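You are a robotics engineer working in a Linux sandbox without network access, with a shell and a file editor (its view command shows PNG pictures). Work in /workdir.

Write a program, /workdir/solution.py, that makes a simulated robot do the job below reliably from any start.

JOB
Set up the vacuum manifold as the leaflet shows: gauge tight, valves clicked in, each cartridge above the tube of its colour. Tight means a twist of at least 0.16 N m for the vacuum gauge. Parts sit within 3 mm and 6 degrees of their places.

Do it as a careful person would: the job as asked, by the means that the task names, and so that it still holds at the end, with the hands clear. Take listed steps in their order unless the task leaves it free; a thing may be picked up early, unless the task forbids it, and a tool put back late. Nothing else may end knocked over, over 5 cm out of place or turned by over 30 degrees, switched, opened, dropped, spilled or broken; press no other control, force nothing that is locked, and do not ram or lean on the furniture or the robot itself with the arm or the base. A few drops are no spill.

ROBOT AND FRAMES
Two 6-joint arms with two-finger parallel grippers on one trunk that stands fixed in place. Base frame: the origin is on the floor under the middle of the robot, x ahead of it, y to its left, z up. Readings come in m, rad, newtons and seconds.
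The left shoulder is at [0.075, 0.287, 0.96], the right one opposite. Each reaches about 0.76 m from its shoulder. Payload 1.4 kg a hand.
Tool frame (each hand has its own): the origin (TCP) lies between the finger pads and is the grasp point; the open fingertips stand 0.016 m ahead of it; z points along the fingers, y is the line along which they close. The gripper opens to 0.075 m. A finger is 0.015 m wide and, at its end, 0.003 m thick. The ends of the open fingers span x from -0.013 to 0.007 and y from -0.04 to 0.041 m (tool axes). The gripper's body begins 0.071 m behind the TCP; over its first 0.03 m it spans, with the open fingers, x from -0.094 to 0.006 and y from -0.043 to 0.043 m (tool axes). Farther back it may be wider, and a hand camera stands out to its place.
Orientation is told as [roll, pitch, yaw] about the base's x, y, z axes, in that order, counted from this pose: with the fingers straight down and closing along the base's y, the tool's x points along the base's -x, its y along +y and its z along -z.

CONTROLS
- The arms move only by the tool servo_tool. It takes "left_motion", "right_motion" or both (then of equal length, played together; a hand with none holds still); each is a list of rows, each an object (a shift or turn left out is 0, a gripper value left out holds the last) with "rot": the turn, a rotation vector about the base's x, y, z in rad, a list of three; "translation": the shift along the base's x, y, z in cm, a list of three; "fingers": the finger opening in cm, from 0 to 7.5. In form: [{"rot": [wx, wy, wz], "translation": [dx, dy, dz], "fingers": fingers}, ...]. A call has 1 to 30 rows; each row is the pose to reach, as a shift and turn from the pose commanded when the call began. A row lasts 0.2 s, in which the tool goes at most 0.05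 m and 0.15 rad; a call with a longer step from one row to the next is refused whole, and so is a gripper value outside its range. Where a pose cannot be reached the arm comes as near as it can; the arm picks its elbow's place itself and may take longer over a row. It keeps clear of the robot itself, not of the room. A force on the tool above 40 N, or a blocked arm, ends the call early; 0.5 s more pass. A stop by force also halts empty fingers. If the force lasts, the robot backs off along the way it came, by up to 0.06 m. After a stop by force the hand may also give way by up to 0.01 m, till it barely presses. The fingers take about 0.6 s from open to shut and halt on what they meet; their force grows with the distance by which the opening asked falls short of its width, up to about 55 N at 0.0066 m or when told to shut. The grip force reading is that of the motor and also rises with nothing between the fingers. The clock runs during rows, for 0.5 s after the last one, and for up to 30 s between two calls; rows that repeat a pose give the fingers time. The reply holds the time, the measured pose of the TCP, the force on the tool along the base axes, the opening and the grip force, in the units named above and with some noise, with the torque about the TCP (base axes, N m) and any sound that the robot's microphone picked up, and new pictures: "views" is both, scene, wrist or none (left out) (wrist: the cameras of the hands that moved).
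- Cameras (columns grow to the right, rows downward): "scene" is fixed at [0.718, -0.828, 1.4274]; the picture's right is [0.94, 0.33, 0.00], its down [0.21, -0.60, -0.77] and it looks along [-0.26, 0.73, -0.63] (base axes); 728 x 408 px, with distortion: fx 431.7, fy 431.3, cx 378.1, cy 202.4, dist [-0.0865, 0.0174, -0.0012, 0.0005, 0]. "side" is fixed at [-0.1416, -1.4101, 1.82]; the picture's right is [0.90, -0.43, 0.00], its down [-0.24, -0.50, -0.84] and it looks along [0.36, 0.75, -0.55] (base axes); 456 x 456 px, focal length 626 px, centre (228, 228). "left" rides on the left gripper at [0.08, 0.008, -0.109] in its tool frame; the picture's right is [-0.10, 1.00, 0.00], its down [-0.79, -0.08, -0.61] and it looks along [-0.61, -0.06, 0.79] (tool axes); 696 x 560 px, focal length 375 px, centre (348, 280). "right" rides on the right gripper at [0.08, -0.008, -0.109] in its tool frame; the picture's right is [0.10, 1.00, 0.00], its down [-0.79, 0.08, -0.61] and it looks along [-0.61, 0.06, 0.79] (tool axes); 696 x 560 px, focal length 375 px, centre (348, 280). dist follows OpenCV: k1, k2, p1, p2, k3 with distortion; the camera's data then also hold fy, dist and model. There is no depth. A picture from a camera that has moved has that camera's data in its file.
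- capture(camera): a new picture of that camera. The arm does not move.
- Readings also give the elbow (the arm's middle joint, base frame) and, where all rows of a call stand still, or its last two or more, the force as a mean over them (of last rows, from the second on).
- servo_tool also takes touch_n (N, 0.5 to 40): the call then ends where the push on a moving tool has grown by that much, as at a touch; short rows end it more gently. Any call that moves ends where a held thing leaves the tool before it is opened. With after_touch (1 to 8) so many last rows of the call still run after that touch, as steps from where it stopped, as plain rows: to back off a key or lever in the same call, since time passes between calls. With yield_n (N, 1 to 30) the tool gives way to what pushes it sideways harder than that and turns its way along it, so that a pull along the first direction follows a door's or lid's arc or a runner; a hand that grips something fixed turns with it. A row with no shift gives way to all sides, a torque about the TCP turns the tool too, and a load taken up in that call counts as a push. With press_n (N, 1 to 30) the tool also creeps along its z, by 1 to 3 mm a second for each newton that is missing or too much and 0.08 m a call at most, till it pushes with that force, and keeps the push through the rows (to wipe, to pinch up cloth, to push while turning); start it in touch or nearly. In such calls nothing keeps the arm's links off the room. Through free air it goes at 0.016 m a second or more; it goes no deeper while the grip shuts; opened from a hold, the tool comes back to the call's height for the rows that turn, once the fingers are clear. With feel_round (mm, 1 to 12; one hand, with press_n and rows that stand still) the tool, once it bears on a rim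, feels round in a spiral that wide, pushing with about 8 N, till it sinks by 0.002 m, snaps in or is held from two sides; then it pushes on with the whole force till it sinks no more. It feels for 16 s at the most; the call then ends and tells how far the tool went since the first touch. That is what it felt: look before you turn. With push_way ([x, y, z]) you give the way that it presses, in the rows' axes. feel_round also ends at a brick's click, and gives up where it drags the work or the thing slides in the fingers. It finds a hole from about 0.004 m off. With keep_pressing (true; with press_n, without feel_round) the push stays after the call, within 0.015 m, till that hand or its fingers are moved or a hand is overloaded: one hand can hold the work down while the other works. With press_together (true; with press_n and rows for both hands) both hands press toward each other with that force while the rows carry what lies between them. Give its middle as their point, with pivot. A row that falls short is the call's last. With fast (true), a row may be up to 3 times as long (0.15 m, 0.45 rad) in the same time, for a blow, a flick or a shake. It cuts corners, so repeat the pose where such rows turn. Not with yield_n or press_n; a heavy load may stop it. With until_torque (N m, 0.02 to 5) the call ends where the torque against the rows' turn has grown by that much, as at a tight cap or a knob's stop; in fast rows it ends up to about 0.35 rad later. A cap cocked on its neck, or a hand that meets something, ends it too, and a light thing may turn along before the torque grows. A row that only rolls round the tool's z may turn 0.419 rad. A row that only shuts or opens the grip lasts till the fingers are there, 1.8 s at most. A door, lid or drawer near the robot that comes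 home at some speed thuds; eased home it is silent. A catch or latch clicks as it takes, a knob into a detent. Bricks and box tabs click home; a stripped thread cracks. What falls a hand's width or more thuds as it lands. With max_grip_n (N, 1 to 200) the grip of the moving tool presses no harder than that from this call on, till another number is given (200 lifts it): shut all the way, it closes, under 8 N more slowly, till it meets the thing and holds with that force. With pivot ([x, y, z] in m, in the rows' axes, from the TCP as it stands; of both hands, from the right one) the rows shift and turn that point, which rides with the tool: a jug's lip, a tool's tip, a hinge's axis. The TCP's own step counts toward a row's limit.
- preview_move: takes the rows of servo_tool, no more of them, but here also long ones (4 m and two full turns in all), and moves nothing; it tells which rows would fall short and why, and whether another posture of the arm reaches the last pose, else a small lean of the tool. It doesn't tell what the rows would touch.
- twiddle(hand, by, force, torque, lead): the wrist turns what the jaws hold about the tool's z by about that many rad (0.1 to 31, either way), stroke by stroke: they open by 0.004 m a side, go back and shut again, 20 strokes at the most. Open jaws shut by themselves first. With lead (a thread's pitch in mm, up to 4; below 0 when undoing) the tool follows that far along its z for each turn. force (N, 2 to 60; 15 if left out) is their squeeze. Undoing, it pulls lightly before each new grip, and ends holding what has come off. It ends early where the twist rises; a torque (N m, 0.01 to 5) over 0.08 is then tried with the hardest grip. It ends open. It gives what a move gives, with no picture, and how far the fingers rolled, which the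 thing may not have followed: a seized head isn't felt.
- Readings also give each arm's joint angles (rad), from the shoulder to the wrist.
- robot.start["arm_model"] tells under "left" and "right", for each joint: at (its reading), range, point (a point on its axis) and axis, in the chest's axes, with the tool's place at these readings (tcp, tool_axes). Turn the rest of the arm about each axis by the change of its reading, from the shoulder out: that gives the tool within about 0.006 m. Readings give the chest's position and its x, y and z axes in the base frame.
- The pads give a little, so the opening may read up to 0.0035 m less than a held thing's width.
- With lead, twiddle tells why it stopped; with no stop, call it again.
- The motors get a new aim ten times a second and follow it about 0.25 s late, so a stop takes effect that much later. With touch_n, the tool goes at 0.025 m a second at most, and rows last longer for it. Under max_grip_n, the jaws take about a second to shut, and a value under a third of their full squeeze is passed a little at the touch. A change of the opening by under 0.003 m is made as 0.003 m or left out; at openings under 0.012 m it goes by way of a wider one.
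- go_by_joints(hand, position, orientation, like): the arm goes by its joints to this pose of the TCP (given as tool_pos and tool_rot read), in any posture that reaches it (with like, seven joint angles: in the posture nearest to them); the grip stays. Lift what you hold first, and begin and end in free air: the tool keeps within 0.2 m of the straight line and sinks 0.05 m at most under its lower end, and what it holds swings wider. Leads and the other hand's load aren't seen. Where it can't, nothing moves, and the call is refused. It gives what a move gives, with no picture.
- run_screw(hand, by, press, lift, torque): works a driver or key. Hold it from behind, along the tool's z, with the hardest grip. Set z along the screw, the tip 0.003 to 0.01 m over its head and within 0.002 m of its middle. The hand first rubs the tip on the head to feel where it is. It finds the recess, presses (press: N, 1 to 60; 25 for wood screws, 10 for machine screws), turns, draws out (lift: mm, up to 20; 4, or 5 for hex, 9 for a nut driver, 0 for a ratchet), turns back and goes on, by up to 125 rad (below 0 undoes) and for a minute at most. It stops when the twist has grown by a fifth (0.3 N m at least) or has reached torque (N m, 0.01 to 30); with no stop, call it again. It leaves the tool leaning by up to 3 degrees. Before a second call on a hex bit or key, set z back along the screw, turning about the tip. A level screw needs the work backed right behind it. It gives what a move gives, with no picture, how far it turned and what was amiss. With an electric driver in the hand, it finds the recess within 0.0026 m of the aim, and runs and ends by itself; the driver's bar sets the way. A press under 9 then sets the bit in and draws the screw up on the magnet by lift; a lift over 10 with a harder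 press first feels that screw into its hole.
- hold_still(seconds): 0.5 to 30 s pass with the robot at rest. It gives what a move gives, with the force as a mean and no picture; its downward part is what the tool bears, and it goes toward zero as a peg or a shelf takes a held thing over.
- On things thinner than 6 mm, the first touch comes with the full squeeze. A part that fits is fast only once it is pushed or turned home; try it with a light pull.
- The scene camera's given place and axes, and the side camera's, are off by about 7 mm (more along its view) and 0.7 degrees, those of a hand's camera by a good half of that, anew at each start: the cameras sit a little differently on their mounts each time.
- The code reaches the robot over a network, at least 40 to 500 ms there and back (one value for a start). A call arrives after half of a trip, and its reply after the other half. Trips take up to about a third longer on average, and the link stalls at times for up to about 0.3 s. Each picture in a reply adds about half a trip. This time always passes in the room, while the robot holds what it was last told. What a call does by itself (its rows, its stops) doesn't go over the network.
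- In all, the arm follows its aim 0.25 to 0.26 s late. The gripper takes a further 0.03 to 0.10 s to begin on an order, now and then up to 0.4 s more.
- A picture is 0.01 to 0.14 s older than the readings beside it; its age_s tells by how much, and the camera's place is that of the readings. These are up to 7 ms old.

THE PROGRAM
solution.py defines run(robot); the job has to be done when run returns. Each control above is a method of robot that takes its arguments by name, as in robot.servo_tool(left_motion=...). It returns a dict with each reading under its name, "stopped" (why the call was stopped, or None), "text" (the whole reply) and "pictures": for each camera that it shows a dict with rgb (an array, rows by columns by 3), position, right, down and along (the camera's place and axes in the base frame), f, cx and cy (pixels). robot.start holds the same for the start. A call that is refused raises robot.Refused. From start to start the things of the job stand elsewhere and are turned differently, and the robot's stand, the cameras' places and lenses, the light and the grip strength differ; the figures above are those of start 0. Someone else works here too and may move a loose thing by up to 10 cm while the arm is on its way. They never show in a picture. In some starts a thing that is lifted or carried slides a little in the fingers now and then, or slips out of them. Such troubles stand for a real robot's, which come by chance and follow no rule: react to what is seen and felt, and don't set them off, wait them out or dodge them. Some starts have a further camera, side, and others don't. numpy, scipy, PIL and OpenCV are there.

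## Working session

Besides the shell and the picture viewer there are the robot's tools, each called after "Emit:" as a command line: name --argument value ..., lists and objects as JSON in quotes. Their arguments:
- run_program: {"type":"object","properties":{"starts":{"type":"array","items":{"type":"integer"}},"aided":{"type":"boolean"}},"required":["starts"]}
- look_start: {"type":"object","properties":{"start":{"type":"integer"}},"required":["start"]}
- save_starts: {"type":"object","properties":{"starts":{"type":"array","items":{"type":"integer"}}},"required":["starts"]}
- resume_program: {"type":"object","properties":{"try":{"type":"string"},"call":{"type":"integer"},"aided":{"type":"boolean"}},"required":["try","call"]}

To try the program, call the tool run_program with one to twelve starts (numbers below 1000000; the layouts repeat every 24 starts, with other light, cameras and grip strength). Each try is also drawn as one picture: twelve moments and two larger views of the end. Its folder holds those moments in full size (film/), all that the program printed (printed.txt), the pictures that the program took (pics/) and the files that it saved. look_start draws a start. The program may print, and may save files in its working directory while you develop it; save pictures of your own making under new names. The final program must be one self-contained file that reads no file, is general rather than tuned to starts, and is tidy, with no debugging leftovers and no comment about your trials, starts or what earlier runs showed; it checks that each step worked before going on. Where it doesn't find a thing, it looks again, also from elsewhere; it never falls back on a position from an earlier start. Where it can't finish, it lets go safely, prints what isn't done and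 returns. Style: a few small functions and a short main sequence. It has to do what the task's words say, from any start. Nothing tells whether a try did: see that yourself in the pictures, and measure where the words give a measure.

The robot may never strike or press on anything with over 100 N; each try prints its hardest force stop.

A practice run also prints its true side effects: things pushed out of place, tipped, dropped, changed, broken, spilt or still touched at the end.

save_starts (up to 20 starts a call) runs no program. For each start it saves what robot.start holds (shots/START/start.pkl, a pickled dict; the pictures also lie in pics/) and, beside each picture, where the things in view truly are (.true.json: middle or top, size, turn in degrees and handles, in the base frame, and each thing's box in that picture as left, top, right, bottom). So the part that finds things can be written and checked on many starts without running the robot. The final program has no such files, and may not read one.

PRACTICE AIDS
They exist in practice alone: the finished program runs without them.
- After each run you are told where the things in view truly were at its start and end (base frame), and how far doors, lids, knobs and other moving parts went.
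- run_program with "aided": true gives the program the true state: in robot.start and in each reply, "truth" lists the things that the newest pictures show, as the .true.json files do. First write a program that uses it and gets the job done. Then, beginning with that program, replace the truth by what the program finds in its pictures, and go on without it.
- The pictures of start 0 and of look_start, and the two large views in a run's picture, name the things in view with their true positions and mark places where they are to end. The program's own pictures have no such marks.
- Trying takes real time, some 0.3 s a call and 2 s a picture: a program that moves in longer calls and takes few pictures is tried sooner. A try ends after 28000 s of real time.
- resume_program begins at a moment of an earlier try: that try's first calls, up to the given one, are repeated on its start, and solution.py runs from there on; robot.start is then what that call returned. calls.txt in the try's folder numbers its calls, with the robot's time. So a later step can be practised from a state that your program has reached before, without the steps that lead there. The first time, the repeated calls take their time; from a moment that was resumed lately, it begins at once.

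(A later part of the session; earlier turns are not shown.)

```bash
cd /workdir; cat src/d_vision2.py src/d_vision3.py src/e_arms.py src/f_room.py
```

```text
# ---------------------------------------------------------------- searching the table

BENCH, BACKDROP = np.array([[0.2, -0.62], [0.8, 0.62]]), np.array([[0.55, -0.45], [0.84, 0.5]])
DECKS = {STAND: 20 * MM, COVER: 34 * MM, RACK: 4 * MM}


def slopes(views, looks, z, area, grid, others):
    """The mean gradient of each channel over the level plane z, as the views show it."""
    x, y = np.meshgrid(*(np.arange(a, b, grid, dtype=np.float32) for a, b in area.T), indexing="ij")
    totals, weight = {look: np.zeros((2, *x.shape), np.float32) for look in looks}, np.full(x.shape, 0.5, np.float32)
    for view in views:
        H = np.array([[view.f, 0, view.centre[0]], [0, view.f, view.centre[1]], [0, 0, 1]]) @ (
            inv(view.camera) @ shift(*area[0], z))[:3, [1, 0, 3]] * [grid, grid, 1]
        warp = dict(M=H, dsize=x.shape[::-1], flags=cv2.INTER_LINEAR | cv2.WARP_INVERSE_MAP)
        ex, ey, ez = (view.camera[:3, 3] - z * UP).astype(np.float32)
        shown = cv2.erode(cv2.warpPerspective(view.free & view.beside(others, z), **warp), None)
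        shown = shown / (1 + ((x - ex) ** 2 + (y - ey) ** 2) / ez ** 2)
        if shown.any():
            rgb = cv2.GaussianBlur(cv2.warpPerspective(cv2.blur(view.rgb, (2, 2), anchor=(0, 0)), **warp).astype(np.float32), (0, 0), 0.7)
            for look, total in totals.items():
                slope = np.array(np.gradient(channel(rgb, look))) / (channel(rgb, "light") + 20)
                total += shown * slope / np.sqrt((slope ** 2).sum(0) + 0.06 ** 2)
            weight += shown
    return {look: total / weight for look, total in totals.items()}


def top_outline(shape, rest):
    """The main level of the edges of a resting shape, seen from above: points, inward directions, looks."""
    edges = [(apply(rest, p), np.broadcast_to(-out, p.shape) @ rest[:3, :3].T, [look] * len(p))
             for p, _, out, look in shape.edges(apply(inv(rest), 9 * UP), 2 * MM) if look != "any" and len(p)]
    points, inward, looks = (np.concatenate(part) for part in zip(*edges))
    level = (np.abs(points[:, 2] - np.median(points[:, 2])) < 12 * MM) & ((looks != "dark") | (shape is not GAUGE))
    return points[level], unit(inward[level, :2]), looks[level]


def proposals(views, shape, rest, area, others):
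    """The likeliest poses of a shape that lies like rest, shifted and turned on the table."""
    points, inward, looks = top_outline(shape, rest)
    size = norm(points[:, :2], axis=1).max()
    grid = np.clip(size / 18, 1.5 * MM, 3 * MM)
    maps, half = slopes(views, set(looks), np.median(points[:, 2]), area, grid, others), int(size / grid) + 2
    best = yaws = np.zeros_like(maps[looks[0]][0])
    for yaw in np.linspace(0, 2 * np.pi, 1 if shape is GAUGE else max(30, 5 * half // 2), endpoint=False):
        R, score = turn(z=yaw)[:2, :2], 0
        cells = (points[:, :2] @ R.T / grid).round().astype(int) + half
        for look, axis in itertools.product(maps, (0, 1)):
            kernel = np.zeros((2 * half + 1, 2 * half + 1), np.float32)
            np.add.at(kernel, tuple(cells[looks == look].T), (inward[looks == look] @ R.T)[:, axis] / len(cells))
            score = score + cv2.filter2D(maps[look][axis], -1, kernel, borderType=cv2.BORDER_CONSTANT)
        if shape in SLIM:
            onward = (1.6 * size / grid * R[:, 0]).round().astype(int)
            score = score - np.minimum(*(np.roll(cv2.dilate(score, None), way * onward, (0, 1)) for way in (1, -1))).clip(0)
        yaws, best = np.where(score > best, yaw, yaws), np.maximum(score, best)
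    peaks = np.argwhere((best == cv2.dilate(best, np.ones((9, 9)))) & (best > 0.08))
    peaks = sorted(map(tuple, peaks), key=lambda cell: -best[cell])
    return (shift(*(area[0] + grid * np.array(cell))) @ turn(z=yaws[cell]) for cell in peaks)


def resting(shape, z=TABLE):
    """The pose in which a shape lies at the origin, on a level surface."""
    if shape not in SLIM:
        return shift(z=z)
    radius, length = (6.8 * MM, 40 * MM) if shape is VALVE else (8 * MM, shape.bounds[1, 2])
    return shift(z=z + radius) @ turn(y=np.pi / 2 - 0.032 * (shape in CARTRIDGES)) @ shift(z=-length / 2)


def fitted(views, thing, others, reaches=(7, 5, 3, 2, 1.5)):
    """The thing, fitted to the views that show most of it."""
    points = apply(thing.pose, thing.shape.skin[::1 + len(thing.shape.skin) // 40])
    merits = {view: view.shows(points, others).mean() ** 2 / norm(view.camera[:3, 3] - thing.centre) for view in views}
    thing.match = thing.seen = 0
    if best := sorted(filter(merits.get, views), key=merits.get)[-7:]:
        adjust(best, [thing], reaches, others, slack=0.5)
    return thing


def overlap(thing, others):
    """The part of a thing's axis that runs inside another thing."""
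    points = apply(thing.pose, np.outer(np.linspace(0.1, 0.9, 12), thing.shape.bounds[1] * UP))
    return max([np.mean(other.distance(points, MM) < 0) for other in others], default=0)


def lying(views, shape, others, area, z, doubt, count):
    """Where the views show such a shape lying at height z."""
    rest = resting(shape, z)
    ways = (Thing(shape, place @ turn(z=yaw) @ rest, doubt) for place in proposals(views, shape, rest, area, others)
            for yaw in (0, np.pi))
    free = (thing for thing in ways if overlap(thing, others) < 0.4)
    return [fitted(views, thing, others) for thing in itertools.islice(free, 2 * count)]


def standing(views, shape, others):
    """Where they show it upright in a hole of the stand."""
    holes = SLOTS if shape in TUBES else [shift(x * MM, y * MM, 10 * MM) for x, y in STAND_HOLES]
    ways = [Thing(shape, stand.pose @ hole, SEATED) for stand in others if stand.shape is STAND for hole in holes]
    return [fitted(views, thing, others, (3, 2, 1.5)) for thing in ways if overlap(thing, others) < 0.4]


def search(views, shape, others, count):
    """Up to count new things of this shape: on the table, in the stand, or on top of another thing."""
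    doubt = LOOSE if shape in SLIM and shape is not VALVE else UPRIGHT
    places = [lambda: lying(views, shape, others, BACKDROP if shape is LEAFLET else BENCH, TABLE, doubt, 3 + 2 * count)]
    if shape in SLIM:
        places.insert(shape not in TUBES, lambda: standing(views, shape, others))
    for other in others if shape in SLIM or shape is GAUGE else ():
        if other.shape in DECKS:
            area = other.centre[:2] + np.array([[-0.15], [0.15]])
            places.append(partial(lying, views, shape, others, area, other.pose[2, 3] + DECKS[other.shape], LOOSE, 3))
    ways, found = [], []
    for place in places:
        ways, found = sorted(ways + place(), key=lambda thing: -thing.match), []
        for thing in ways:
            if thing.match > (0.58 if shape is VALVE else 0.42) and len(found) < count and overlap(thing, others + found) < 0.3:
                found.append(thing)
        if len(found) == count and found[-1].match > 0.55:
            break
    return found


def calibrate(views):
    """Learns the arms' errors from the first views; gives the big parts."""
    shared, things = shared_features(views), []
    adjust(views, [], (40, 20, 10, 5, 3, 2, 1.5), shared=shared, calibrate=True)
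    for shape in COVER, RACK, TANK, STAND:
        for thing in sorted(lying(views, shape, things, BENCH, TABLE, UNSURE, 2), key=lambda thing: -thing.match)[:1]:
            things.append(Thing(shape, shift(*thing.pose[:2, 3], TABLE) @ turn(z=heading(thing.pose[:3, 0]))))
    adjust(views, things, (14, 10, 7, 5, 3, 2, 1.5), shared=shared, calibrate=True)
    return [thing for thing in things if thing.match > 0.45]


# ---------------------------------------------------------------- arms

OPEN = 0.075
DITHER = np.array([0.5, 1, -1, 1, 1, 1])
WEIGHTS = {RACK: 2.0, COVER: 3.3, GAUGE: 0.6}
MOST_LAG, MOST_TURN_LAG = 0.135, 0.43


class Trouble(Exception):
    """A step didn't go as it should."""


class NoWay(Trouble):
    """The arm can't do it from where it is, or with the grip that it has."""


class Arm:
    """One arm. Its aim and its readings q are motor angles; a posture is the joints' true angles."""

    def __init__(self, robot, side, calibration):
        self.robot, self.side, self.calibration = robot, side, calibration
        self.aim, self.opening, self.held = joint_readings(side, robot.start), OPEN, None
        self.residue, self.droop, self.bias, self.heard = np.zeros(6), np.zeros(6), np.zeros(6), ""
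        self.read(robot.start)

    def read(self, reply):
        self.reply, self.q, self.gap = reply, joint_readings(self.side, reply), reply[self.side + "_finger_gap"]
        self.play = np.clip((self.aim - self.q) / 0.002, -1, 1)
        self.terms = error_terms(self.side, self.q, self.play)

    @property
    def error(self):
        return self.calibration.error(self.side, self.terms) + self.residue

    @property
    def posture(self):
        return self.q + self.error

    @property
    def pose(self):
        return self.tool(self.posture)

    def tool(self, posture):
        return self.calibration.stand() @ forward(self.side, posture)

    def solve(self, pose):
        """The posture for a tool pose, or None where it is out of reach."""
        posture = inverse(self.side, inv(self.calibration.stand()) @ pose)
        return posture if posture is not None and self.leeway(posture).min() > 0 else None

    def reach(self, pose):
        if (posture := self.solve(pose)) is None:
            raise NoWay(f"the {self.side} arm can't reach that far")
        return posture

    def leeway(self, posture):
        """How far each motor is from its stops."""
        q = posture - self.error
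        return np.minimum(q - LOWER, UPPER - q) - 0.02

    def give(self, posture, force, point):
        """How far the motors have to be aimed beyond a posture to push with a force at a point of the tool."""
        return torques(self.side, posture, force, apply(self.tool(posture), point)) / STIFFNESS

    def aim_for(self, posture, push=None):
        """The aim at which the arm bears its load in a posture, and pushes with a force at a point."""
        self.bias = self.droop + (self.give(posture, *push) if push else 0)
        if self.held:
            middle = apply(self.held.local, self.held.shape.bounds.mean(0))
            self.bias = self.bias + self.give(posture, WEIGHTS.get(self.held.shape, 0) * UP, middle)
        return posture - self.calibration.error(self.side, error_terms(self.side, posture, np.zeros(6))) - self.residue + self.bias

    def body(self, posture, gap):
        frames = self.calibration.stand() @ np.array(links(self.side, posture))
        things = [Thing(FINGERS[s], frames[6] @ shift(y=s * gap / 2)) for s in (1, -1)]
        return things + [Thing(shape, frames[link]) for link, shape in LINKS.items()]

    def play_rows(self, aims, look=False, **options):
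        """Runs the motors through a list of aims, a row each."""
        for first in range(0, len(aims), 30):
            start, part = forward(self.side, self.aim), np.clip(aims[first:first + 30], LOWER, UPPER)
            rows = [{"translation": (100 * (T - start)[:3, 3]).tolist(), "rot": rotvec(T @ inv(start)).tolist(),
                     "fingers": 100 * self.opening} for T in (forward(self.side, aim) for aim in part)]
            try:
                reply = self.robot.servo_tool(views="wrist" if look else "none", **{self.side + "_motion": rows}, **options)
            except self.robot.Refused as refusal:
                raise NoWay(str(refusal)) from refusal
            self.aim = joint_readings(self.side, reply) if reply["stopped"] else part[-1]
            self.heard += reply["text"]
            self.read(reply)
            if reply["stopped"]:
                self.droop = self.bias = np.zeros(6)
                raise Trouble(f"the {self.side} arm {reply['stopped']}")
            if self.held and self.gap < 3 * MM:
                raise Trouble(f"the {self.held.shape.name} has slipped out of the hand")

    def follow(self, postures):
        """Swings through postures that have free room between them."""
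        self.droop = np.zeros(6)
        self.play_rows(paced(self.side, [self.aim] + [self.aim_for(posture) for posture in postures]))

    def glide(self, *poses, calm=True, push=None, step=8 * MM):
        """Moves the tool along straight lines. A fading shiver at the end frees the joints from their friction."""
        path = []
        for A, B in zip([self.tool(self.aim - self.bias + self.error), *poses], poses):
            count = int(max(norm((B - A)[:3, 3]), 0.06 * norm(rotvec(B @ inv(A)))) / step) + 1
            path += [self.reach(blend(A, B, (k + 1) / count)) for k in range(count)]
        aims = spaced(self.side, [self.aim] + [self.aim_for(posture, push) for posture in path], 32 * MM)
        if calm:
            swings = np.r_[np.full(len(aims), 0.01), np.linspace(0.016, 0.005, 10), 0]
            aims = [aims[min(k, len(aims) - 1)] + DITHER * swing * (-1) ** k for k, swing in enumerate(swings)]
        self.play_rows(aims)

    def settle(self, pose, within=2 * MM):
        """Brings the tool to a pose in free air, and learns how the arm droops there."""
        for _ in range(3):
            self.glide(pose)
            log("  settle", (self.pose - pose)[:3, 3] / MM)
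            if norm((self.pose - pose)[:3, 3]) < within:
                return
            self.droop = self.droop + 0.5 * (self.reach(pose) - self.posture)

    def strength(self, pose, point):
        """The greatest force with which a point of the tool can press down there."""
        posture = self.reach(pose)
        for force in range(34, 0, -1):
            aim = posture + self.give(posture, -force * UP, point)
            lag = inv(pose) @ self.tool(aim)
            if norm(lag[:3, 3]) < MOST_LAG and norm(rotvec(lag)) < MOST_TURN_LAG and self.leeway(aim).min() > 0:
                return force
        return 0

    def press(self, pose, point, force):
        """Presses straight down with a point of the tool, and eases off again."""
        posture, ramp = self.reach(pose), np.linspace(2, min(force, self.strength(pose, point)), int(force / 3) + 2)
        aims = [self.aim_for(posture, (-newtons * UP, point)) for newtons in np.r_[ramp, ramp[-1], ramp[-1], ramp[::-1], 2]]
        log("  press", ramp[-1])
        self.play_rows(spaced(self.side, [self.aim] + aims, 32 * MM))

    def grip(self, opening, force=200):
        self.opening = min(opening, OPEN)
        self.play_rows([self.aim] * (2 if opening else 4), max_grip_n=force)

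    def look(self):
        self.play_rows([self.aim], look=True)
        view = View(self.calibration, self.side, self.reply["pictures"][self.side], self.q, self.play, self.gap)
        view.residue = self.residue
        view.update()
        return view


def row_counts(side, path, step):
    """How many rows it takes to get to each of the aims of a path."""
    poses = [forward(side, q) for q in path]
    return np.cumsum([0] + [max(norm((B - A)[:3, 3]), 0.27 * norm(rotvec(B @ inv(A))), 1e-9) / step
                            for A, B in zip(poses, poses[1:])])


def spaced(side, path, step):
    """The aims after the first, with more between those that lie too far apart."""
    counts = np.ceil(np.diff(row_counts(side, path, step))).astype(int)
    return [q for a, b, count in zip(path, path[1:], counts) for q in np.linspace(a, b, count + 1)[1:]]


def paced(side, corners):
    """Aims along the corners, a row apart, with a gentle start and end."""
    path = np.vstack([corners[0]] + [np.linspace(a, b, 13)[1:] for a, b in zip(corners, corners[1:])])
    rows = row_counts(side, path, 35 * MM)
    pace = np.minimum(1, 0.35 * np.minimum(count := np.arange(1, np.ceil(rows[-1]) + 3), count[::-1]))
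    return np.column_stack([np.interp(np.cumsum(pace) / pace.sum() * rows[-1], rows, joint) for joint in path.T])


# ---------------------------------------------------------------- free room

FURNITURE = [Thing(Shape().box((100, 1200), (-1200, 1200), (0, 736)), np.eye(4)),
             Thing(Shape().box((-200, 135), (-240, 240), (0, 990)), np.eye(4)),
             Thing(Shape().box((450, 800), (-900, -590), (0, 950)), np.eye(4))]


class Room:
    """What stands in one arm's way."""

    def __init__(self, arm, things, other_arm):
        self.arm, self.things = arm, things + other_arm
        self.spare = np.r_[np.zeros(len(things)), np.full(len(other_arm), 30 * MM)]
        self.boxes = np.array([extent(apply(thing.pose, list(itertools.product(*thing.shape.bounds.T)))) for thing in self.things])

    def gaps(self, posture, gap, load=None):
        """The arm's distance from each of the things, up to 15 mm; load is what it holds."""
        body, gaps, reach = self.arm.body(posture, gap), np.full(len(self.things), 15 * MM), 15 * MM + self.spare
        if load:
            body.append(Thing(load.shape, body[2].pose @ load.local))
        for piece in body:
            points = apply(piece.pose, piece.shape.skin)
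            low, high = extent(points)
            for k in np.flatnonzero(np.maximum(low - self.boxes[:, 1], self.boxes[:, 0] - high).max(1) < reach):
                gaps[k] = min(gaps[k], self.things[k].distance(points, reach[k]).min() - self.spare[k])
        return gaps

    def route(self, goal):
        """Postures that lead freely to the goal: a short way through some random ones."""
        arm, random = self.arm, np.random.default_rng(0)
        gaps = partial(self.gaps, gap=max(arm.gap, arm.opening), load=arm.held)
        ends, levers = np.array([arm.posture, goal]), np.array([0.5, 0.5, 0.4, 0.25, 0.2, 0.12])
        needs = np.array([gaps(end) - 2 * MM for end in ends])
        if (needs[1][self.spare > 0] < 0).any():
            raise Trouble(f"the other arm is in the way of the {arm.side} one")

        def free(posture):
            need = (needs + 0.1 * norm((posture - ends) * levers, axis=1)[:, None]).min(0).clip(max=13 * MM)
            return (gaps(posture) > need).all()

        def open_way(a, b):
            count = int(np.abs((b - a) * levers).sum() / (20 * MM)) + 2
            return all(free(a + part * (b - a)) for part in random.permutation(np.arange(1, count) / count))

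        lifted = (arm.solve(shift(z=height) @ arm.tool(end)) for end in ends for height in (0.03, 0.06, 0.09, 0.12, 0.16))
        raised = (np.r_[end[0], q, end[4:]] for end in ends for q in ((0.1, 1.8, 1.4), (0.3, 1.5, 1.3), (0.2, 1.5, 0.8)))
        nodes, known = [*ends, *(node for node in (*lifted, *raised) if node is not None and free(node))], {}
        for spread in 0, 0.03, 0.05, 0.08, 0.12:
            for part in random.uniform(-0.2, 1.2, 40 if spread else 0).clip(0, 1):
                node = ends[0] + part * (ends[1] - ends[0]) + spread * (random.normal(size=6) * 0.6 - (0, 0.8, 0.5, 0, 0, 0)) / levers
                if arm.leeway(node).min() > 0.05 and free(node):
                    nodes.append(node)
            lengths = cdist(*[np.array(nodes) * levers] * 2) + 0.01
            for _ in range(150):
                for edge in (edge for edge in known if not known[edge]):
                    lengths[edge] = lengths[edge[::-1]] = np.inf
                before, way = dijkstra(lengths, indices=1, return_predecessors=True)[1], [0]
                while before[way[-1]] >= 0:
                    way.append(before[way[-1]])
                for edge in zip(way, way[1:]):
                    known[edge] = known.get(edge) or open_way(nodes[edge[0]], nodes[edge[1]])
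                    if not known[edge]:
                        break
                else:
                    if way[-1] == 1:
                        return [nodes[k] for k in way[1:]]
                    break
        raise Trouble(f"the {arm.side} arm finds no free way")


def extent(points):
    return points.min(0), points.max(0)
```

```bash
cd /workdir; cat src/g_grasp.py src/h_bench.py src/i_handling.py src/j_job.py
```

```text
# ---------------------------------------------------------------- planning grips

BACK = 45 * MM
Hold = namedtuple("Hold", "cost grip point width")
Station = namedtuple("Station", "cost tool opening part")
Plan = namedtuple("Plan", "cost room hold pick put")
COST = itemgetter(0)
ASKEW = sorted(((yaw / 18) ** 2 + (roll / 12) ** 2, np.radians(yaw), np.radians(roll))
               for yaw in (0, -15, 15, -30, 30, -45, 45) for roll in (0, -8, 8, -16, 16, -24, 24, -32, 32))


def holds(shape):
    """The ways to hold a shape: how awkward, the tool's pose in its axes, the point and the width held."""
    def ways(points, turns, leans, width, depth, cost=0.0):
        return [Hold(cost + (lean / 70) ** 2, shift(*point) @ way @ turn(y=np.radians(lean)) @ DOWN @ shift(MM, 0, -depth * MM),
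                     point, width * MM) for point in np.array(points) * MM for way in turns for lean in leans]

    upright, level = range(-40, 41, 10), [np.eye(4)]
    along, across = [np.eye(4), turn(z=np.pi)], [turn(z=np.pi / 2), turn(z=-np.pi / 2)]
    if shape is TANK:
        return ways([(0, -43.5, 88)], along, upright, 8, 2)
    if shape is RACK:
        return ways([(x, 0, 80) for x in (-95, 95)], across, upright, 10, 4)
    if shape is COVER:
        return [hold for x in range(-60, 61, 20) for hold in ways([(x, 0, 43)], along, upright, 26, 9.5, (x / 30) ** 2)]
    if shape is GAUGE:
        return ways([(0, 0, 22)], level, range(-50, 51, 10), 35.6, 7)
    if shape in TUBES:
        return ways([(0, 0, 68)], level, range(-50, 51, 10), 16, 6) + ways([(0, 0, 60)], level, (-65, -90, 90), 16, 9, 2)
    leans = -55, -65, -75, -90, -105, -120, -130, 55, 70, 90, 110, 130
    if shape is VALVE:
        endwise = [turn(x=np.pi / 2), turn(x=-np.pi / 2)]
        return ways([(0, 0, 21)], level, leans, 14, 9) + ways([(0, y, 15.5) for y in (-5, 5)], endwise, range(-120, -59, 15), 31, 9, 6)
    return [hold for z, cost in ((26, 0), (40, 0.5), (58, 1.5)) for hold in ways([(0, 0, z)], level, leans, 14, 9, cost)]


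def spins(shape, pose):
    """The turns about its own axis that make no difference to a shape in that pose."""
    if shape in (TANK, RACK, COVER):
        return [pose @ turn(z=spin) for spin in (0, np.pi)[:1 + (shape is RACK)]]
    if pose[2, 2] > 0.9:
        return [pose @ turn(z=spin) for spin in np.arange(24) * np.pi / 12]
    return [frame(way * UP, pose[:3, 2], pose[:3, 3]) for way in (1, -1)]


def pinches(shape, pose, hold, askew):
    """Tool poses for a hold, easiest first. A loose part may be taken askew: the closing fingers set it straight."""
    floor = pose[2, 3] + 35 * MM if shape is COVER else TABLE - 0.5 * MM
    tips = np.array([(x, y * (hold.width / 2 + 2.2 * MM), 16 * MM) for x in (-4 * MM, 6 * MM) for y in (1, -1)])
    starts = [(spun, spun @ hold.grip, shift(*apply(spun, hold.point))) for spun in spins(shape, pose)]
    for cost, yaw, roll in askew:
        for spun, tool, pivot in starts:
            tool = pivot @ turn(z=yaw) @ turn(*roll * unit(np.cross(tool[:3, 1], UP))) @ inv(pivot) @ tool
            short = max(floor - apply(tool, tips)[:, 2].min(), 0) / max(-tool[2, 2], 0.01)
            if tool[2, 2] < 0.3 and short < 5.2 * MM:
                yield Station(cost, tool @ shift(z=-short), hold.width / np.cos(yaw) + 20 * MM * abs(np.tan(yaw)), spun)


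def strain(arm, tool, rise):
    """How near a grip at this tool pose, with the ways to and from it, takes the joints to their stops."""
    postures = []
    for pose in tool, shift(z=rise) @ tool, tool @ shift(z=-BACK):
        postures.append(arm.solve(pose))
        if postures[-1] is None:
            return np.inf
    leeway = np.min([arm.leeway(posture) for posture in postures], axis=0)
    return np.sum((0.15 / leeway) ** 2) + 0.1 * np.sum((postures[0][4:] - (np.pi / 2, 0)) ** 2)


def crowding(room, tool, opening, rise):
    """How near the arm comes to other things there; small lying parts may be nudged."""
    least = np.array([-3 * MM if thing.shape in SLIM and thing.pose[2, 2] < 0.9 else 0.3 * MM for thing in room.things])
    gaps = np.inf
    for pose in tool, tool @ shift(z=-BACK / 2), tool @ shift(z=-BACK), shift(z=rise / 2) @ tool, shift(z=rise) @ tool:
        posture = room.arm.solve(pose)
        if posture is None or ((gaps := np.minimum(gaps, room.gaps(posture, opening))) < least).any():
            return np.inf
    return 2 * np.sum(np.maximum(1 - gaps[1:] / (6 * MM), 0) ** 2)


def station(room, shape, pose, hold, limit, askew=ASKEW[:1]):
    """The easiest way, below a limit of cost, for an arm to have a part at that pose in that hold; or None."""
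    rise, best = rise_from(room.things, pose), None
    ways = itertools.takewhile(lambda way: way.cost < limit, pinches(shape, pose, hold, askew))
    for way in ways:
        cost = way.cost + strain(room.arm, way.tool, rise)
        for spare, aside in (14, 0), (7, 0), (12, 4), (12, -4):
            if cost + abs(aside) / 4 < limit:
                tool, opening = way.tool @ shift(y=aside * MM), way.opening + spare * MM
                total = cost + abs(aside) / 4 + crowding(room, tool, opening, rise)
                if total < limit:
                    limit, best = total - 0.2, Station(total, tool, opening, way.part)
    return best


def rise_from(things, pose):
    """How far a part has to go up from a pose to be free of what it stands in."""
    tops = [thing.pose[2, 3] + thing.shape.bounds[1, 2] for thing in things
            if thing.shape in (TANK, COVER, STAND, VALVE) and thing.pose[2, 3] < pose[2, 3] - 2 * MM
            and (np.abs(apply(inv(thing.pose), pose[:3, 3])[:2]) < thing.shape.bounds[1, :2]).all()]
    return max(25 * MM, max(tops, default=0) + 15 * MM - pose[2, 3])


def picks(rooms, thing, limit, choice=None):
    """For each arm and hold that can take the thing up: a plan without its end; easiest first."""
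    loose = thing.shape is COVER or thing.pose[2, 2] < 0.9
    ways = [(room, hold, station(room, thing.shape, thing.pose, hold, limit - hold.cost, ASKEW if loose else ASKEW[:1]))
            for room in rooms for hold in choice or holds(thing.shape)]
    return sorted((Plan(hold.cost + pick.cost, room, hold, pick, None) for room, hold, pick in ways if pick), key=COST)


def finish(plans, shape, goal, limit):
    """The easiest of these plans that also brings the part to the goal, or None."""
    best = None
    for plan in plans:
        if plan.cost < limit and (put := station(plan.room, shape, goal, plan.hold, limit - plan.cost)):
            limit = plan.cost + put.cost
            best = plan._replace(cost=limit, put=put)
    return best


# ---------------------------------------------------------------- the bench

PARK = np.array([-0.6, 0.1, 1.8, 1.4, 1.5, 0.0])
SURVEY = np.array([[-0.1, 0.2, 1.8, 0.6, 2.0, -1.4], [-0.3, 0.4, 1.3, 1.4, 1.5, -0.9], [-0.4, 0.2, 1.8, 1.4, 1.4, -0.5],
                   [-0.4, 0.4, 1.5, 1.1, 1.4, 1.2], [-0.3, 0.0, 2.0, 0.8, 1.3, 1.3], [0.4, -0.1, 2.2, 1.1, 2.2, -1.2],
                   [0.3, 0.6, 1.2, 1.4, 1.7, -0.4], [0.8, 0.4, 1.5, 1.3, 1.8, -0.3], [0.8, 0.6, 1.2, 1.3, 2.2, -1.5],
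                   [0.9, 0.6, 1.2, 0.8, 1.8, -1.3], [0.7, 0.2, 1.9, 0.5, 1.2, 1.5], [0.5, 0.6, 1.2, 1.1, 0.9, 1.4]])


class Bench:
    """The two arms and what they know of the things on the table."""

    def __init__(self, robot):
        self.calibration = Calibration()
        self.arms = [Arm(robot, side, self.calibration) for side in SIGN]
        self.things = []

    def other(self, arm):
        return self.arms[arm is self.arms[0]]

    def find(self, shape):
        return next(thing for thing in self.things if thing.shape is shape)

    def loose(self, shape):
        return [thing for thing in self.things if thing.shape is shape and not isinstance(thing.holder, Thing)]

    def room(self, arm, *postures):
        """The room for an arm, with the other one where it is or in the given postures."""
        other = self.other(arm)
        body = [piece for posture in postures or [other.posture] for piece in other.body(posture, other.gap)]
        return Room(arm, FURNITURE + [thing for thing in self.things if thing is not arm.held], body)

    def travel(self, arm, posture):
        """Swings an arm to a posture; the other one makes way if it has to."""
        other = self.other(arm)
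        try:
            way = self.room(arm).route(posture)
        except Trouble:
            other.follow(self.room(other).route(PARK))
            way = self.room(arm).route(posture)
        arm.follow(way)

    def look(self, arm):
        view, other = arm.look(), self.other(arm)
        view.blockers = other.body(other.posture, other.gap)
        return view

    def survey(self):
        views = []
        for arm in self.arms:
            self.travel(self.other(arm), PARK)
            for posture in SURVEY if arm.side == "right" else SURVEY[::-1]:
                if self.room(arm).gaps(posture, OPEN).min() > 10 * MM:
                    self.travel(arm, posture)
                    views.append(self.look(arm))
        return views

    def refit(self, arm, views, things, reaches=(12, 8, 5, 3, 2, 1.5)):
        """Fits things, and what the arm holds, to views of which the first is that arm's own."""
        held = [arm.held] if arm.held else []
        for thing in held:
            thing.holder = views[0]
        adjust(views, things + held, reaches, self.things, slack=3)
        for thing in held:
            thing.holder = arm
        arm.residue = views[0].residue

    def observe(self, arm, points, postures=(), across=None, but=()):
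        """Takes an arm to where its camera sees the points well, clear of the other arm's coming postures."""
        room, mount, other = self.room(arm, *postures), self.calibration.mount(arm.side), self.other(arm)
        blockers = other.body(other.posture, other.gap) + [thing for thing in self.things if thing not in but]
        postures = [arm.posture] + [arm.solve(camera @ inv(mount)) for camera in cameras_on(points.mean(0))]
        ways, best = [], (np.inf, None)
        for posture in (posture for posture in postures if posture is not None and arm.leeway(posture).min() > 0.05):
            camera = arm.tool(posture) @ mount
            (x, y, z), ray = apply(inv(camera), points).T, unit(points.mean(0) - camera[:3, 3])
            framed = (np.abs(x) < 0.8 * z) & (0.15 * z < -y) & (-y < 0.65 * z)
            cost = 8 * abs(z.mean()) + 8 * (1 - framed.mean()) + 2 * (ray[2] + 0.5) ** 2 + 0.4 * norm(posture - arm.posture) ** 0.25
            ways.append((cost + (0 if across is None else 2 * (unit(ray[:2]) @ unit(across[:2])) ** 2), posture, camera))
        for cost, posture, camera in itertools.takewhile(lambda way: way[0] < best[0], sorted(ways, key=COST)):
            if room.gaps(posture, arm.gap).min() > 10 * MM:
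                cost += 5 * np.any([thing.hides(camera[:3, 3], points) for thing in blockers], axis=0).mean()
                best = min(best, (cost, posture), key=COST)
        if best[1] is None:
            raise Trouble(f"the {arm.side} arm finds no place to look from")
        if norm(best[1] - arm.posture) > 0.01:
            self.travel(arm, best[1])


def cameras_on(target):
    """Camera poses all round a point, which have it in the clear part of their picture."""
    random = np.random.default_rng(1)
    for bearing, dip, roll, distance in random.uniform((0, 0.15, 0, 0.17), (2 * np.pi, 1.3, 2 * np.pi, 0.45), (4000, 4)):
        ray = np.array([np.cos(bearing) * np.cos(dip), np.sin(bearing) * np.cos(dip), -np.sin(dip)])
        yield frame(UP, ray, target - distance * ray) @ turn(z=roll) @ turn(x=-0.36)


# ---------------------------------------------------------------- taking and setting down

IN_HAND = np.array([0.004, 0.0005, 0.004, 0.02, 0.15, 0.02])
SPARE_AREA = np.array([[0.31, -0.46], [0.60, 0.44]])


def plan_for(bench, part, goal):
    """The easiest plan that brings a part to the goal, or None; and all the ways to take it up."""
    rooms = [bench.room(arm, PARK) for arm in bench.arms]
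    for pick_limit, limit in (5, 8), (25, 14):
        ways = picks(rooms, part, pick_limit)
        if plan := finish(ways, part.shape, goal, limit):
            break
    return plan, ways


def grasp(bench, part, plan):
    """Looks at the part from close by, then closes the hand on it."""
    arm, before = plan.room.arm, part.pose
    log("plan", part.shape.name, arm.side, plan.cost, plan.hold.point / MM, plan.hold.cost, plan.pick.cost)
    arm.opening = min(plan.pick.opening, OPEN)
    bench.travel(arm, arm.reach(plan.pick.tool @ shift(z=-BACK)))
    arm.settle(plan.pick.tool @ shift(z=-BACK), np.inf)
    part.doubt = UPRIGHT
    bench.refit(arm, views := [bench.look(arm)], [part])
    tool = part.pose @ inv(before) @ plan.pick.tool
    log("spot", part.match, part.seen, (tool - plan.pick.tool)[:3, 3] / MM, np.degrees(rotvec(part.pose @ inv(before))), views=views, things=[part])
    arm.glide(tool @ shift(z=-BACK / 2), calm=False)
    arm.settle(tool, 1.5 * MM)
    arm.grip(0)
    log("grip", arm.gap / MM, (arm.pose - tool)[:3, 3] / MM)
    if abs(arm.gap - plan.hold.width) > 4 * MM:
        let_go(arm, plan.pick.opening)
        raise Trouble(f"the grip on the {part.shape.name} failed")
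    return arm


def take(bench, part, plan):
    arm, rise, hold = grasp(bench, part, plan), rise_from(bench.things, part.pose), plan.hold
    short = apply(inv(plan.pick.tool) @ plan.pick.part, hold.point) - apply(inv(hold.grip), hold.point)
    part.local, part.holder, part.doubt, arm.held = shift(z=short[2]) @ inv(hold.grip), arm, IN_HAND, part
    arm.glide(shift(z=rise) @ arm.pose, calm=False)
    before = part.local
    bench.refit(arm, views := [bench.look(arm)], [])
    log("in hand", arm.gap / MM, part.match, part.seen, (part.local - before)[:3, 3] / MM, np.degrees(rotvec(part.local @ inv(before))), views=views, things=[part])
    return arm


def put_station(bench, arm, goal):
    """How the arm gets what it holds to the goal, or None."""
    grip = inv(arm.held.local)
    return station(bench.room(arm, PARK), arm.held.shape, goal, Hold(0, grip, grip[:3, 3], arm.gap), np.inf)


def let_go(arm, opening):
    """Opens the hand where it is, without strain, and draws it back."""
    tool = arm.pose
    arm.glide(tool, calm=False)
    arm.grip(opening)
    if arm.held:
        arm.held.local, arm.held.holder, arm.held = tool @ arm.held.local, None, None
    arm.glide(tool @ shift(z=-BACK), calm=False)


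def spare_places(bench, part, keep_clear=()):
    """Free places on the table, those first where the part lies best for the next grip."""
    others = [thing for thing in bench.things if thing is not part] + list(keep_clear)
    heights = np.array([thing.pose[2, 3] - TABLE + thing.shape.bounds[1, 2] * max(thing.pose[2, 2], 0.2) for thing in others])
    needs, places = 15 * MM + heights.clip(max=0.11) * (0.1 if part.shape is COVER else 0.7), []
    for x, y, yaw in np.random.default_rng(2).uniform((*SPARE_AREA[0], -np.pi), (*SPARE_AREA[1], np.pi), (3000, 3)):
        out = min((np.array([x, y, 0.96]) - shoulder(side) for side in SIGN), key=norm)
        best = bench.find(TANK).pose[:3, 0] if part.shape is COVER else unit(out)
        awry = 0 if part.shape is GAUGE else 1 - best @ turn(z=yaw)[:3, 0]
        places.append((4 * awry + ((norm(out) - 0.38) / 0.1) ** 2, shift(x, y) @ turn(z=yaw) @ resting(part.shape)))
    for _, place in sorted(places, key=COST):
        points = apply(place, part.shape.skin[::3])
        inside = (points[:, :2] > SPARE_AREA[0] - 20 * MM).all() and (points[:, :2] < SPARE_AREA[1] + 20 * MM).all()
        if inside and all(other.distance(points, need).min() >= need for other, need in zip(others, needs)):
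            yield place


def set_down(bench, arm, places):
    """Lays what the arm holds at the first of the places that it can reach."""
    part = arm.held
    for place in places:
        if (put := put_station(bench, arm, place)) and put.cost < 12:
            tool = put.tool
            bench.travel(arm, arm.reach(shift(z=25 * MM) @ tool))
            arm.settle(shift(z=15 * MM) @ tool, np.inf)
            arm.glide(tool)
            let_go(arm, put.opening)
            part.local = put.part
            log("set down", part.shape.name, part.centre)
            return
    raise Trouble(f"there is no place for the {part.shape.name}")


def relocate(bench, part, ways, keep_clear=()):
    """Moves a part to where it is out of the way and easier to take."""
    for place in spare_places(bench, part, keep_clear) if ways else ():
        if plan := finish(ways, part.shape, place, ways[0].cost + 5):
            return set_down(bench, take(bench, part, plan), itertools.chain([place], spare_places(bench, part, keep_clear)))
    raise Trouble(f"no hand gets at the {part.shape.name}")


def fetch(bench, shape, goal):
    """Takes up a loose part of this shape in a way that suits the goal; gives the arm."""
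    for _ in range(4):
        options = []
        for part in bench.loose(shape):
            plan, ways = plan_for(bench, part, goal)
            if plan:
                return take(bench, part, plan)
            options.append((ways[0].cost if ways else np.inf, part, ways))
        relocate(bench, *min(options, key=COST)[1:])
    raise Trouble(f"no grip on the {shape.name} suits its place")


# ---------------------------------------------------------------- putting together

def line_up(bench, arm, base, seat, depth):
    """Brings the held part over its seat, by the cameras of both hands; gives the tool's station there."""
    part, other = arm.held, bench.other(arm)
    if not (put := put_station(bench, arm, base.pose @ seat)):
        raise Trouble(f"the {part.shape.name} lies badly in the hand")
    seat, rise, height = inv(base.pose) @ put.part, rise_from(bench.things, put.part), depth + 12 * MM
    coming = [arm.reach(pose) for pose in (shift(z=rise) @ put.tool, put.tool, put.tool @ shift(z=-BACK))]
    bench.travel(arm, coming[0])
    arm.settle(shift(z=height) @ put.tool, np.inf)
    foot = part.shape.skin[part.shape.skin[:, 2] < 30 * MM]
    mouth = np.vstack([apply(shift(z=z) @ put.part, foot[::1 + len(foot) // 20]) for z in (0, depth)])
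    bench.observe(other, mouth, coming, mouth.mean(0) - (arm.pose @ MOUNTS[arm.side])[:3, 3], (part, base))
    for _ in range(4):
        base.doubt = KNOWN
        bench.refit(arm, views := [bench.look(arm), bench.look(other)], [base])
        tool, miss = base.pose @ seat @ inv(part.local), inv(shift(z=height) @ base.pose @ seat) @ part.pose
        log("line up", part.match, base.match, miss[:3, 3] / MM, np.degrees(rotvec(miss)), arm.residue * 1e3, views=views, things=[part, base])
        arm.settle(shift(z=height) @ tool, 0.8 * MM)
        if norm(miss[:3, 3]) < 3 * MM:
            return put._replace(tool=tool, part=base.pose @ seat)
    raise Trouble(f"the {part.shape.name} doesn't line up")


def lower(arm, put, depth):
    """Lowers the held part into its seat; gives how far it stays above it."""
    for height in max(depth - 8 * MM, 0), -MM:
        arm.glide(shift(z=height) @ put.tool, step=4 * MM)
        log("lowered", height, (arm.held.pose - put.part)[:3, 3] / MM, np.degrees(rotvec(arm.held.pose @ inv(put.part))))
    return (arm.held.pose - put.part)[2, 3]


# ---------------------------------------------------------------- sliding the tank

WORK_DISTANCE, SLIDING_FORCE = 0.385, 9.5


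def slide(arm, tank, goal):
    """Slides the tank, which the hand grips or touches, over the table to the goal."""
    grip, way = inv(arm.pose) @ tank.pose, unit((goal - tank.pose)[:3, 3])
    arm.glide(goal @ inv(grip), calm=False, push=(SLIDING_FORCE * way, np.zeros(3)), step=5 * MM)
    moved = arm.pose @ grip
    log("slid", (moved - goal)[:3, 3] / MM, np.degrees(rotvec(moved @ inv(goal))))
    tank.local = shift(*(arm.pose - tank.pose @ inv(grip))[:2, 3]) @ tank.pose
    let_go(arm, arm.opening or 25 * MM)


def draw_near(bench, tank):
    """Draws the tank towards the robot, so that the hands reach its top and the parts behind it."""
    goal = shift(x=min(WORK_DISTANCE - tank.pose[0, 3], 0)) @ tank.pose
    lane = [Thing(TANK, blend(tank.pose, goal, part)) for part in (0.33, 0.67, 1)]
    for part in [thing for thing in bench.things if thing.shape in (*SLIM, GAUGE, COVER) and not thing.holder]:
        points, need = apply(part.pose, part.shape.skin), (8 if part.shape is COVER else 22) * MM
        if lane[-1].distance(points).min() < need or min(ghost.distance(points).min() for ghost in lane) < 6 * MM:
            relocate(bench, part, picks([bench.room(arm, PARK) for arm in bench.arms], part, 25), lane)
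    arm = grasp(bench, tank, plan_for(bench, tank, goal)[0])
    slide(arm, tank, shift(*(goal - tank.pose)[:3, 3]) @ tank.pose)
    arm = bench.other(arm)
    bench.observe(arm, apply(tank.pose, TANK.skin[::50]), but=[tank])
    tank.doubt = UPRIGHT
    bench.refit(arm, views := [bench.look(arm)], [tank])
    log("tank", tank.match, (tank.pose - goal)[:3, 3] / MM, np.degrees(rotvec(tank.pose @ inv(goal))), views=views, things=[tank])


def push_back(bench, tank, home):
    """Pushes the tank back to where it stood, with the fingertips low on its front wall."""
    point = np.array([0, -47.5, 55]) * MM
    touches = [Hold(4 * yaw ** 2 + (lean - 1.2) ** 2, shift(*point - (0, 10 * MM, 0)) @ turn(z=np.pi / 2 + yaw) @ turn(y=-lean)
                    @ DOWN @ turn(z=spin) @ shift(z=-16 * MM), point, 0)
               for yaw in (0, -0.4, 0.4) for lean in (0.5, 0.7, 0.9, 1.1) for spin in (0, -0.8, 0.8, -1.57, 1.57)]
    plan = finish(picks([bench.room(arm, PARK) for arm in bench.arms], tank, 25, touches), TANK, home, 50)
    arm = plan.room.arm
    arm.opening = 0
    bench.travel(arm, arm.reach(plan.pick.tool @ shift(z=-BACK)))
    arm.glide(shift(*10 * MM * tank.pose[:3, 1]) @ plan.pick.tool)
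    slide(arm, tank, home)


# ---------------------------------------------------------------- the job

Step = namedtuple("Step", "shape base seat depth")


def mount(bench, shape, base, seat, depth):
    arm = fetch(bench, shape, base.pose @ seat)
    keep("held")
    part, put = arm.held, line_up(bench, arm, base, seat, depth)
    keep("lined", put)
    lower(arm, put, depth)
    keep("lowered", put)
    let_go(arm, put.opening)
    part.local, part.holder = seat, base
    keep("mounted")
    return part
```

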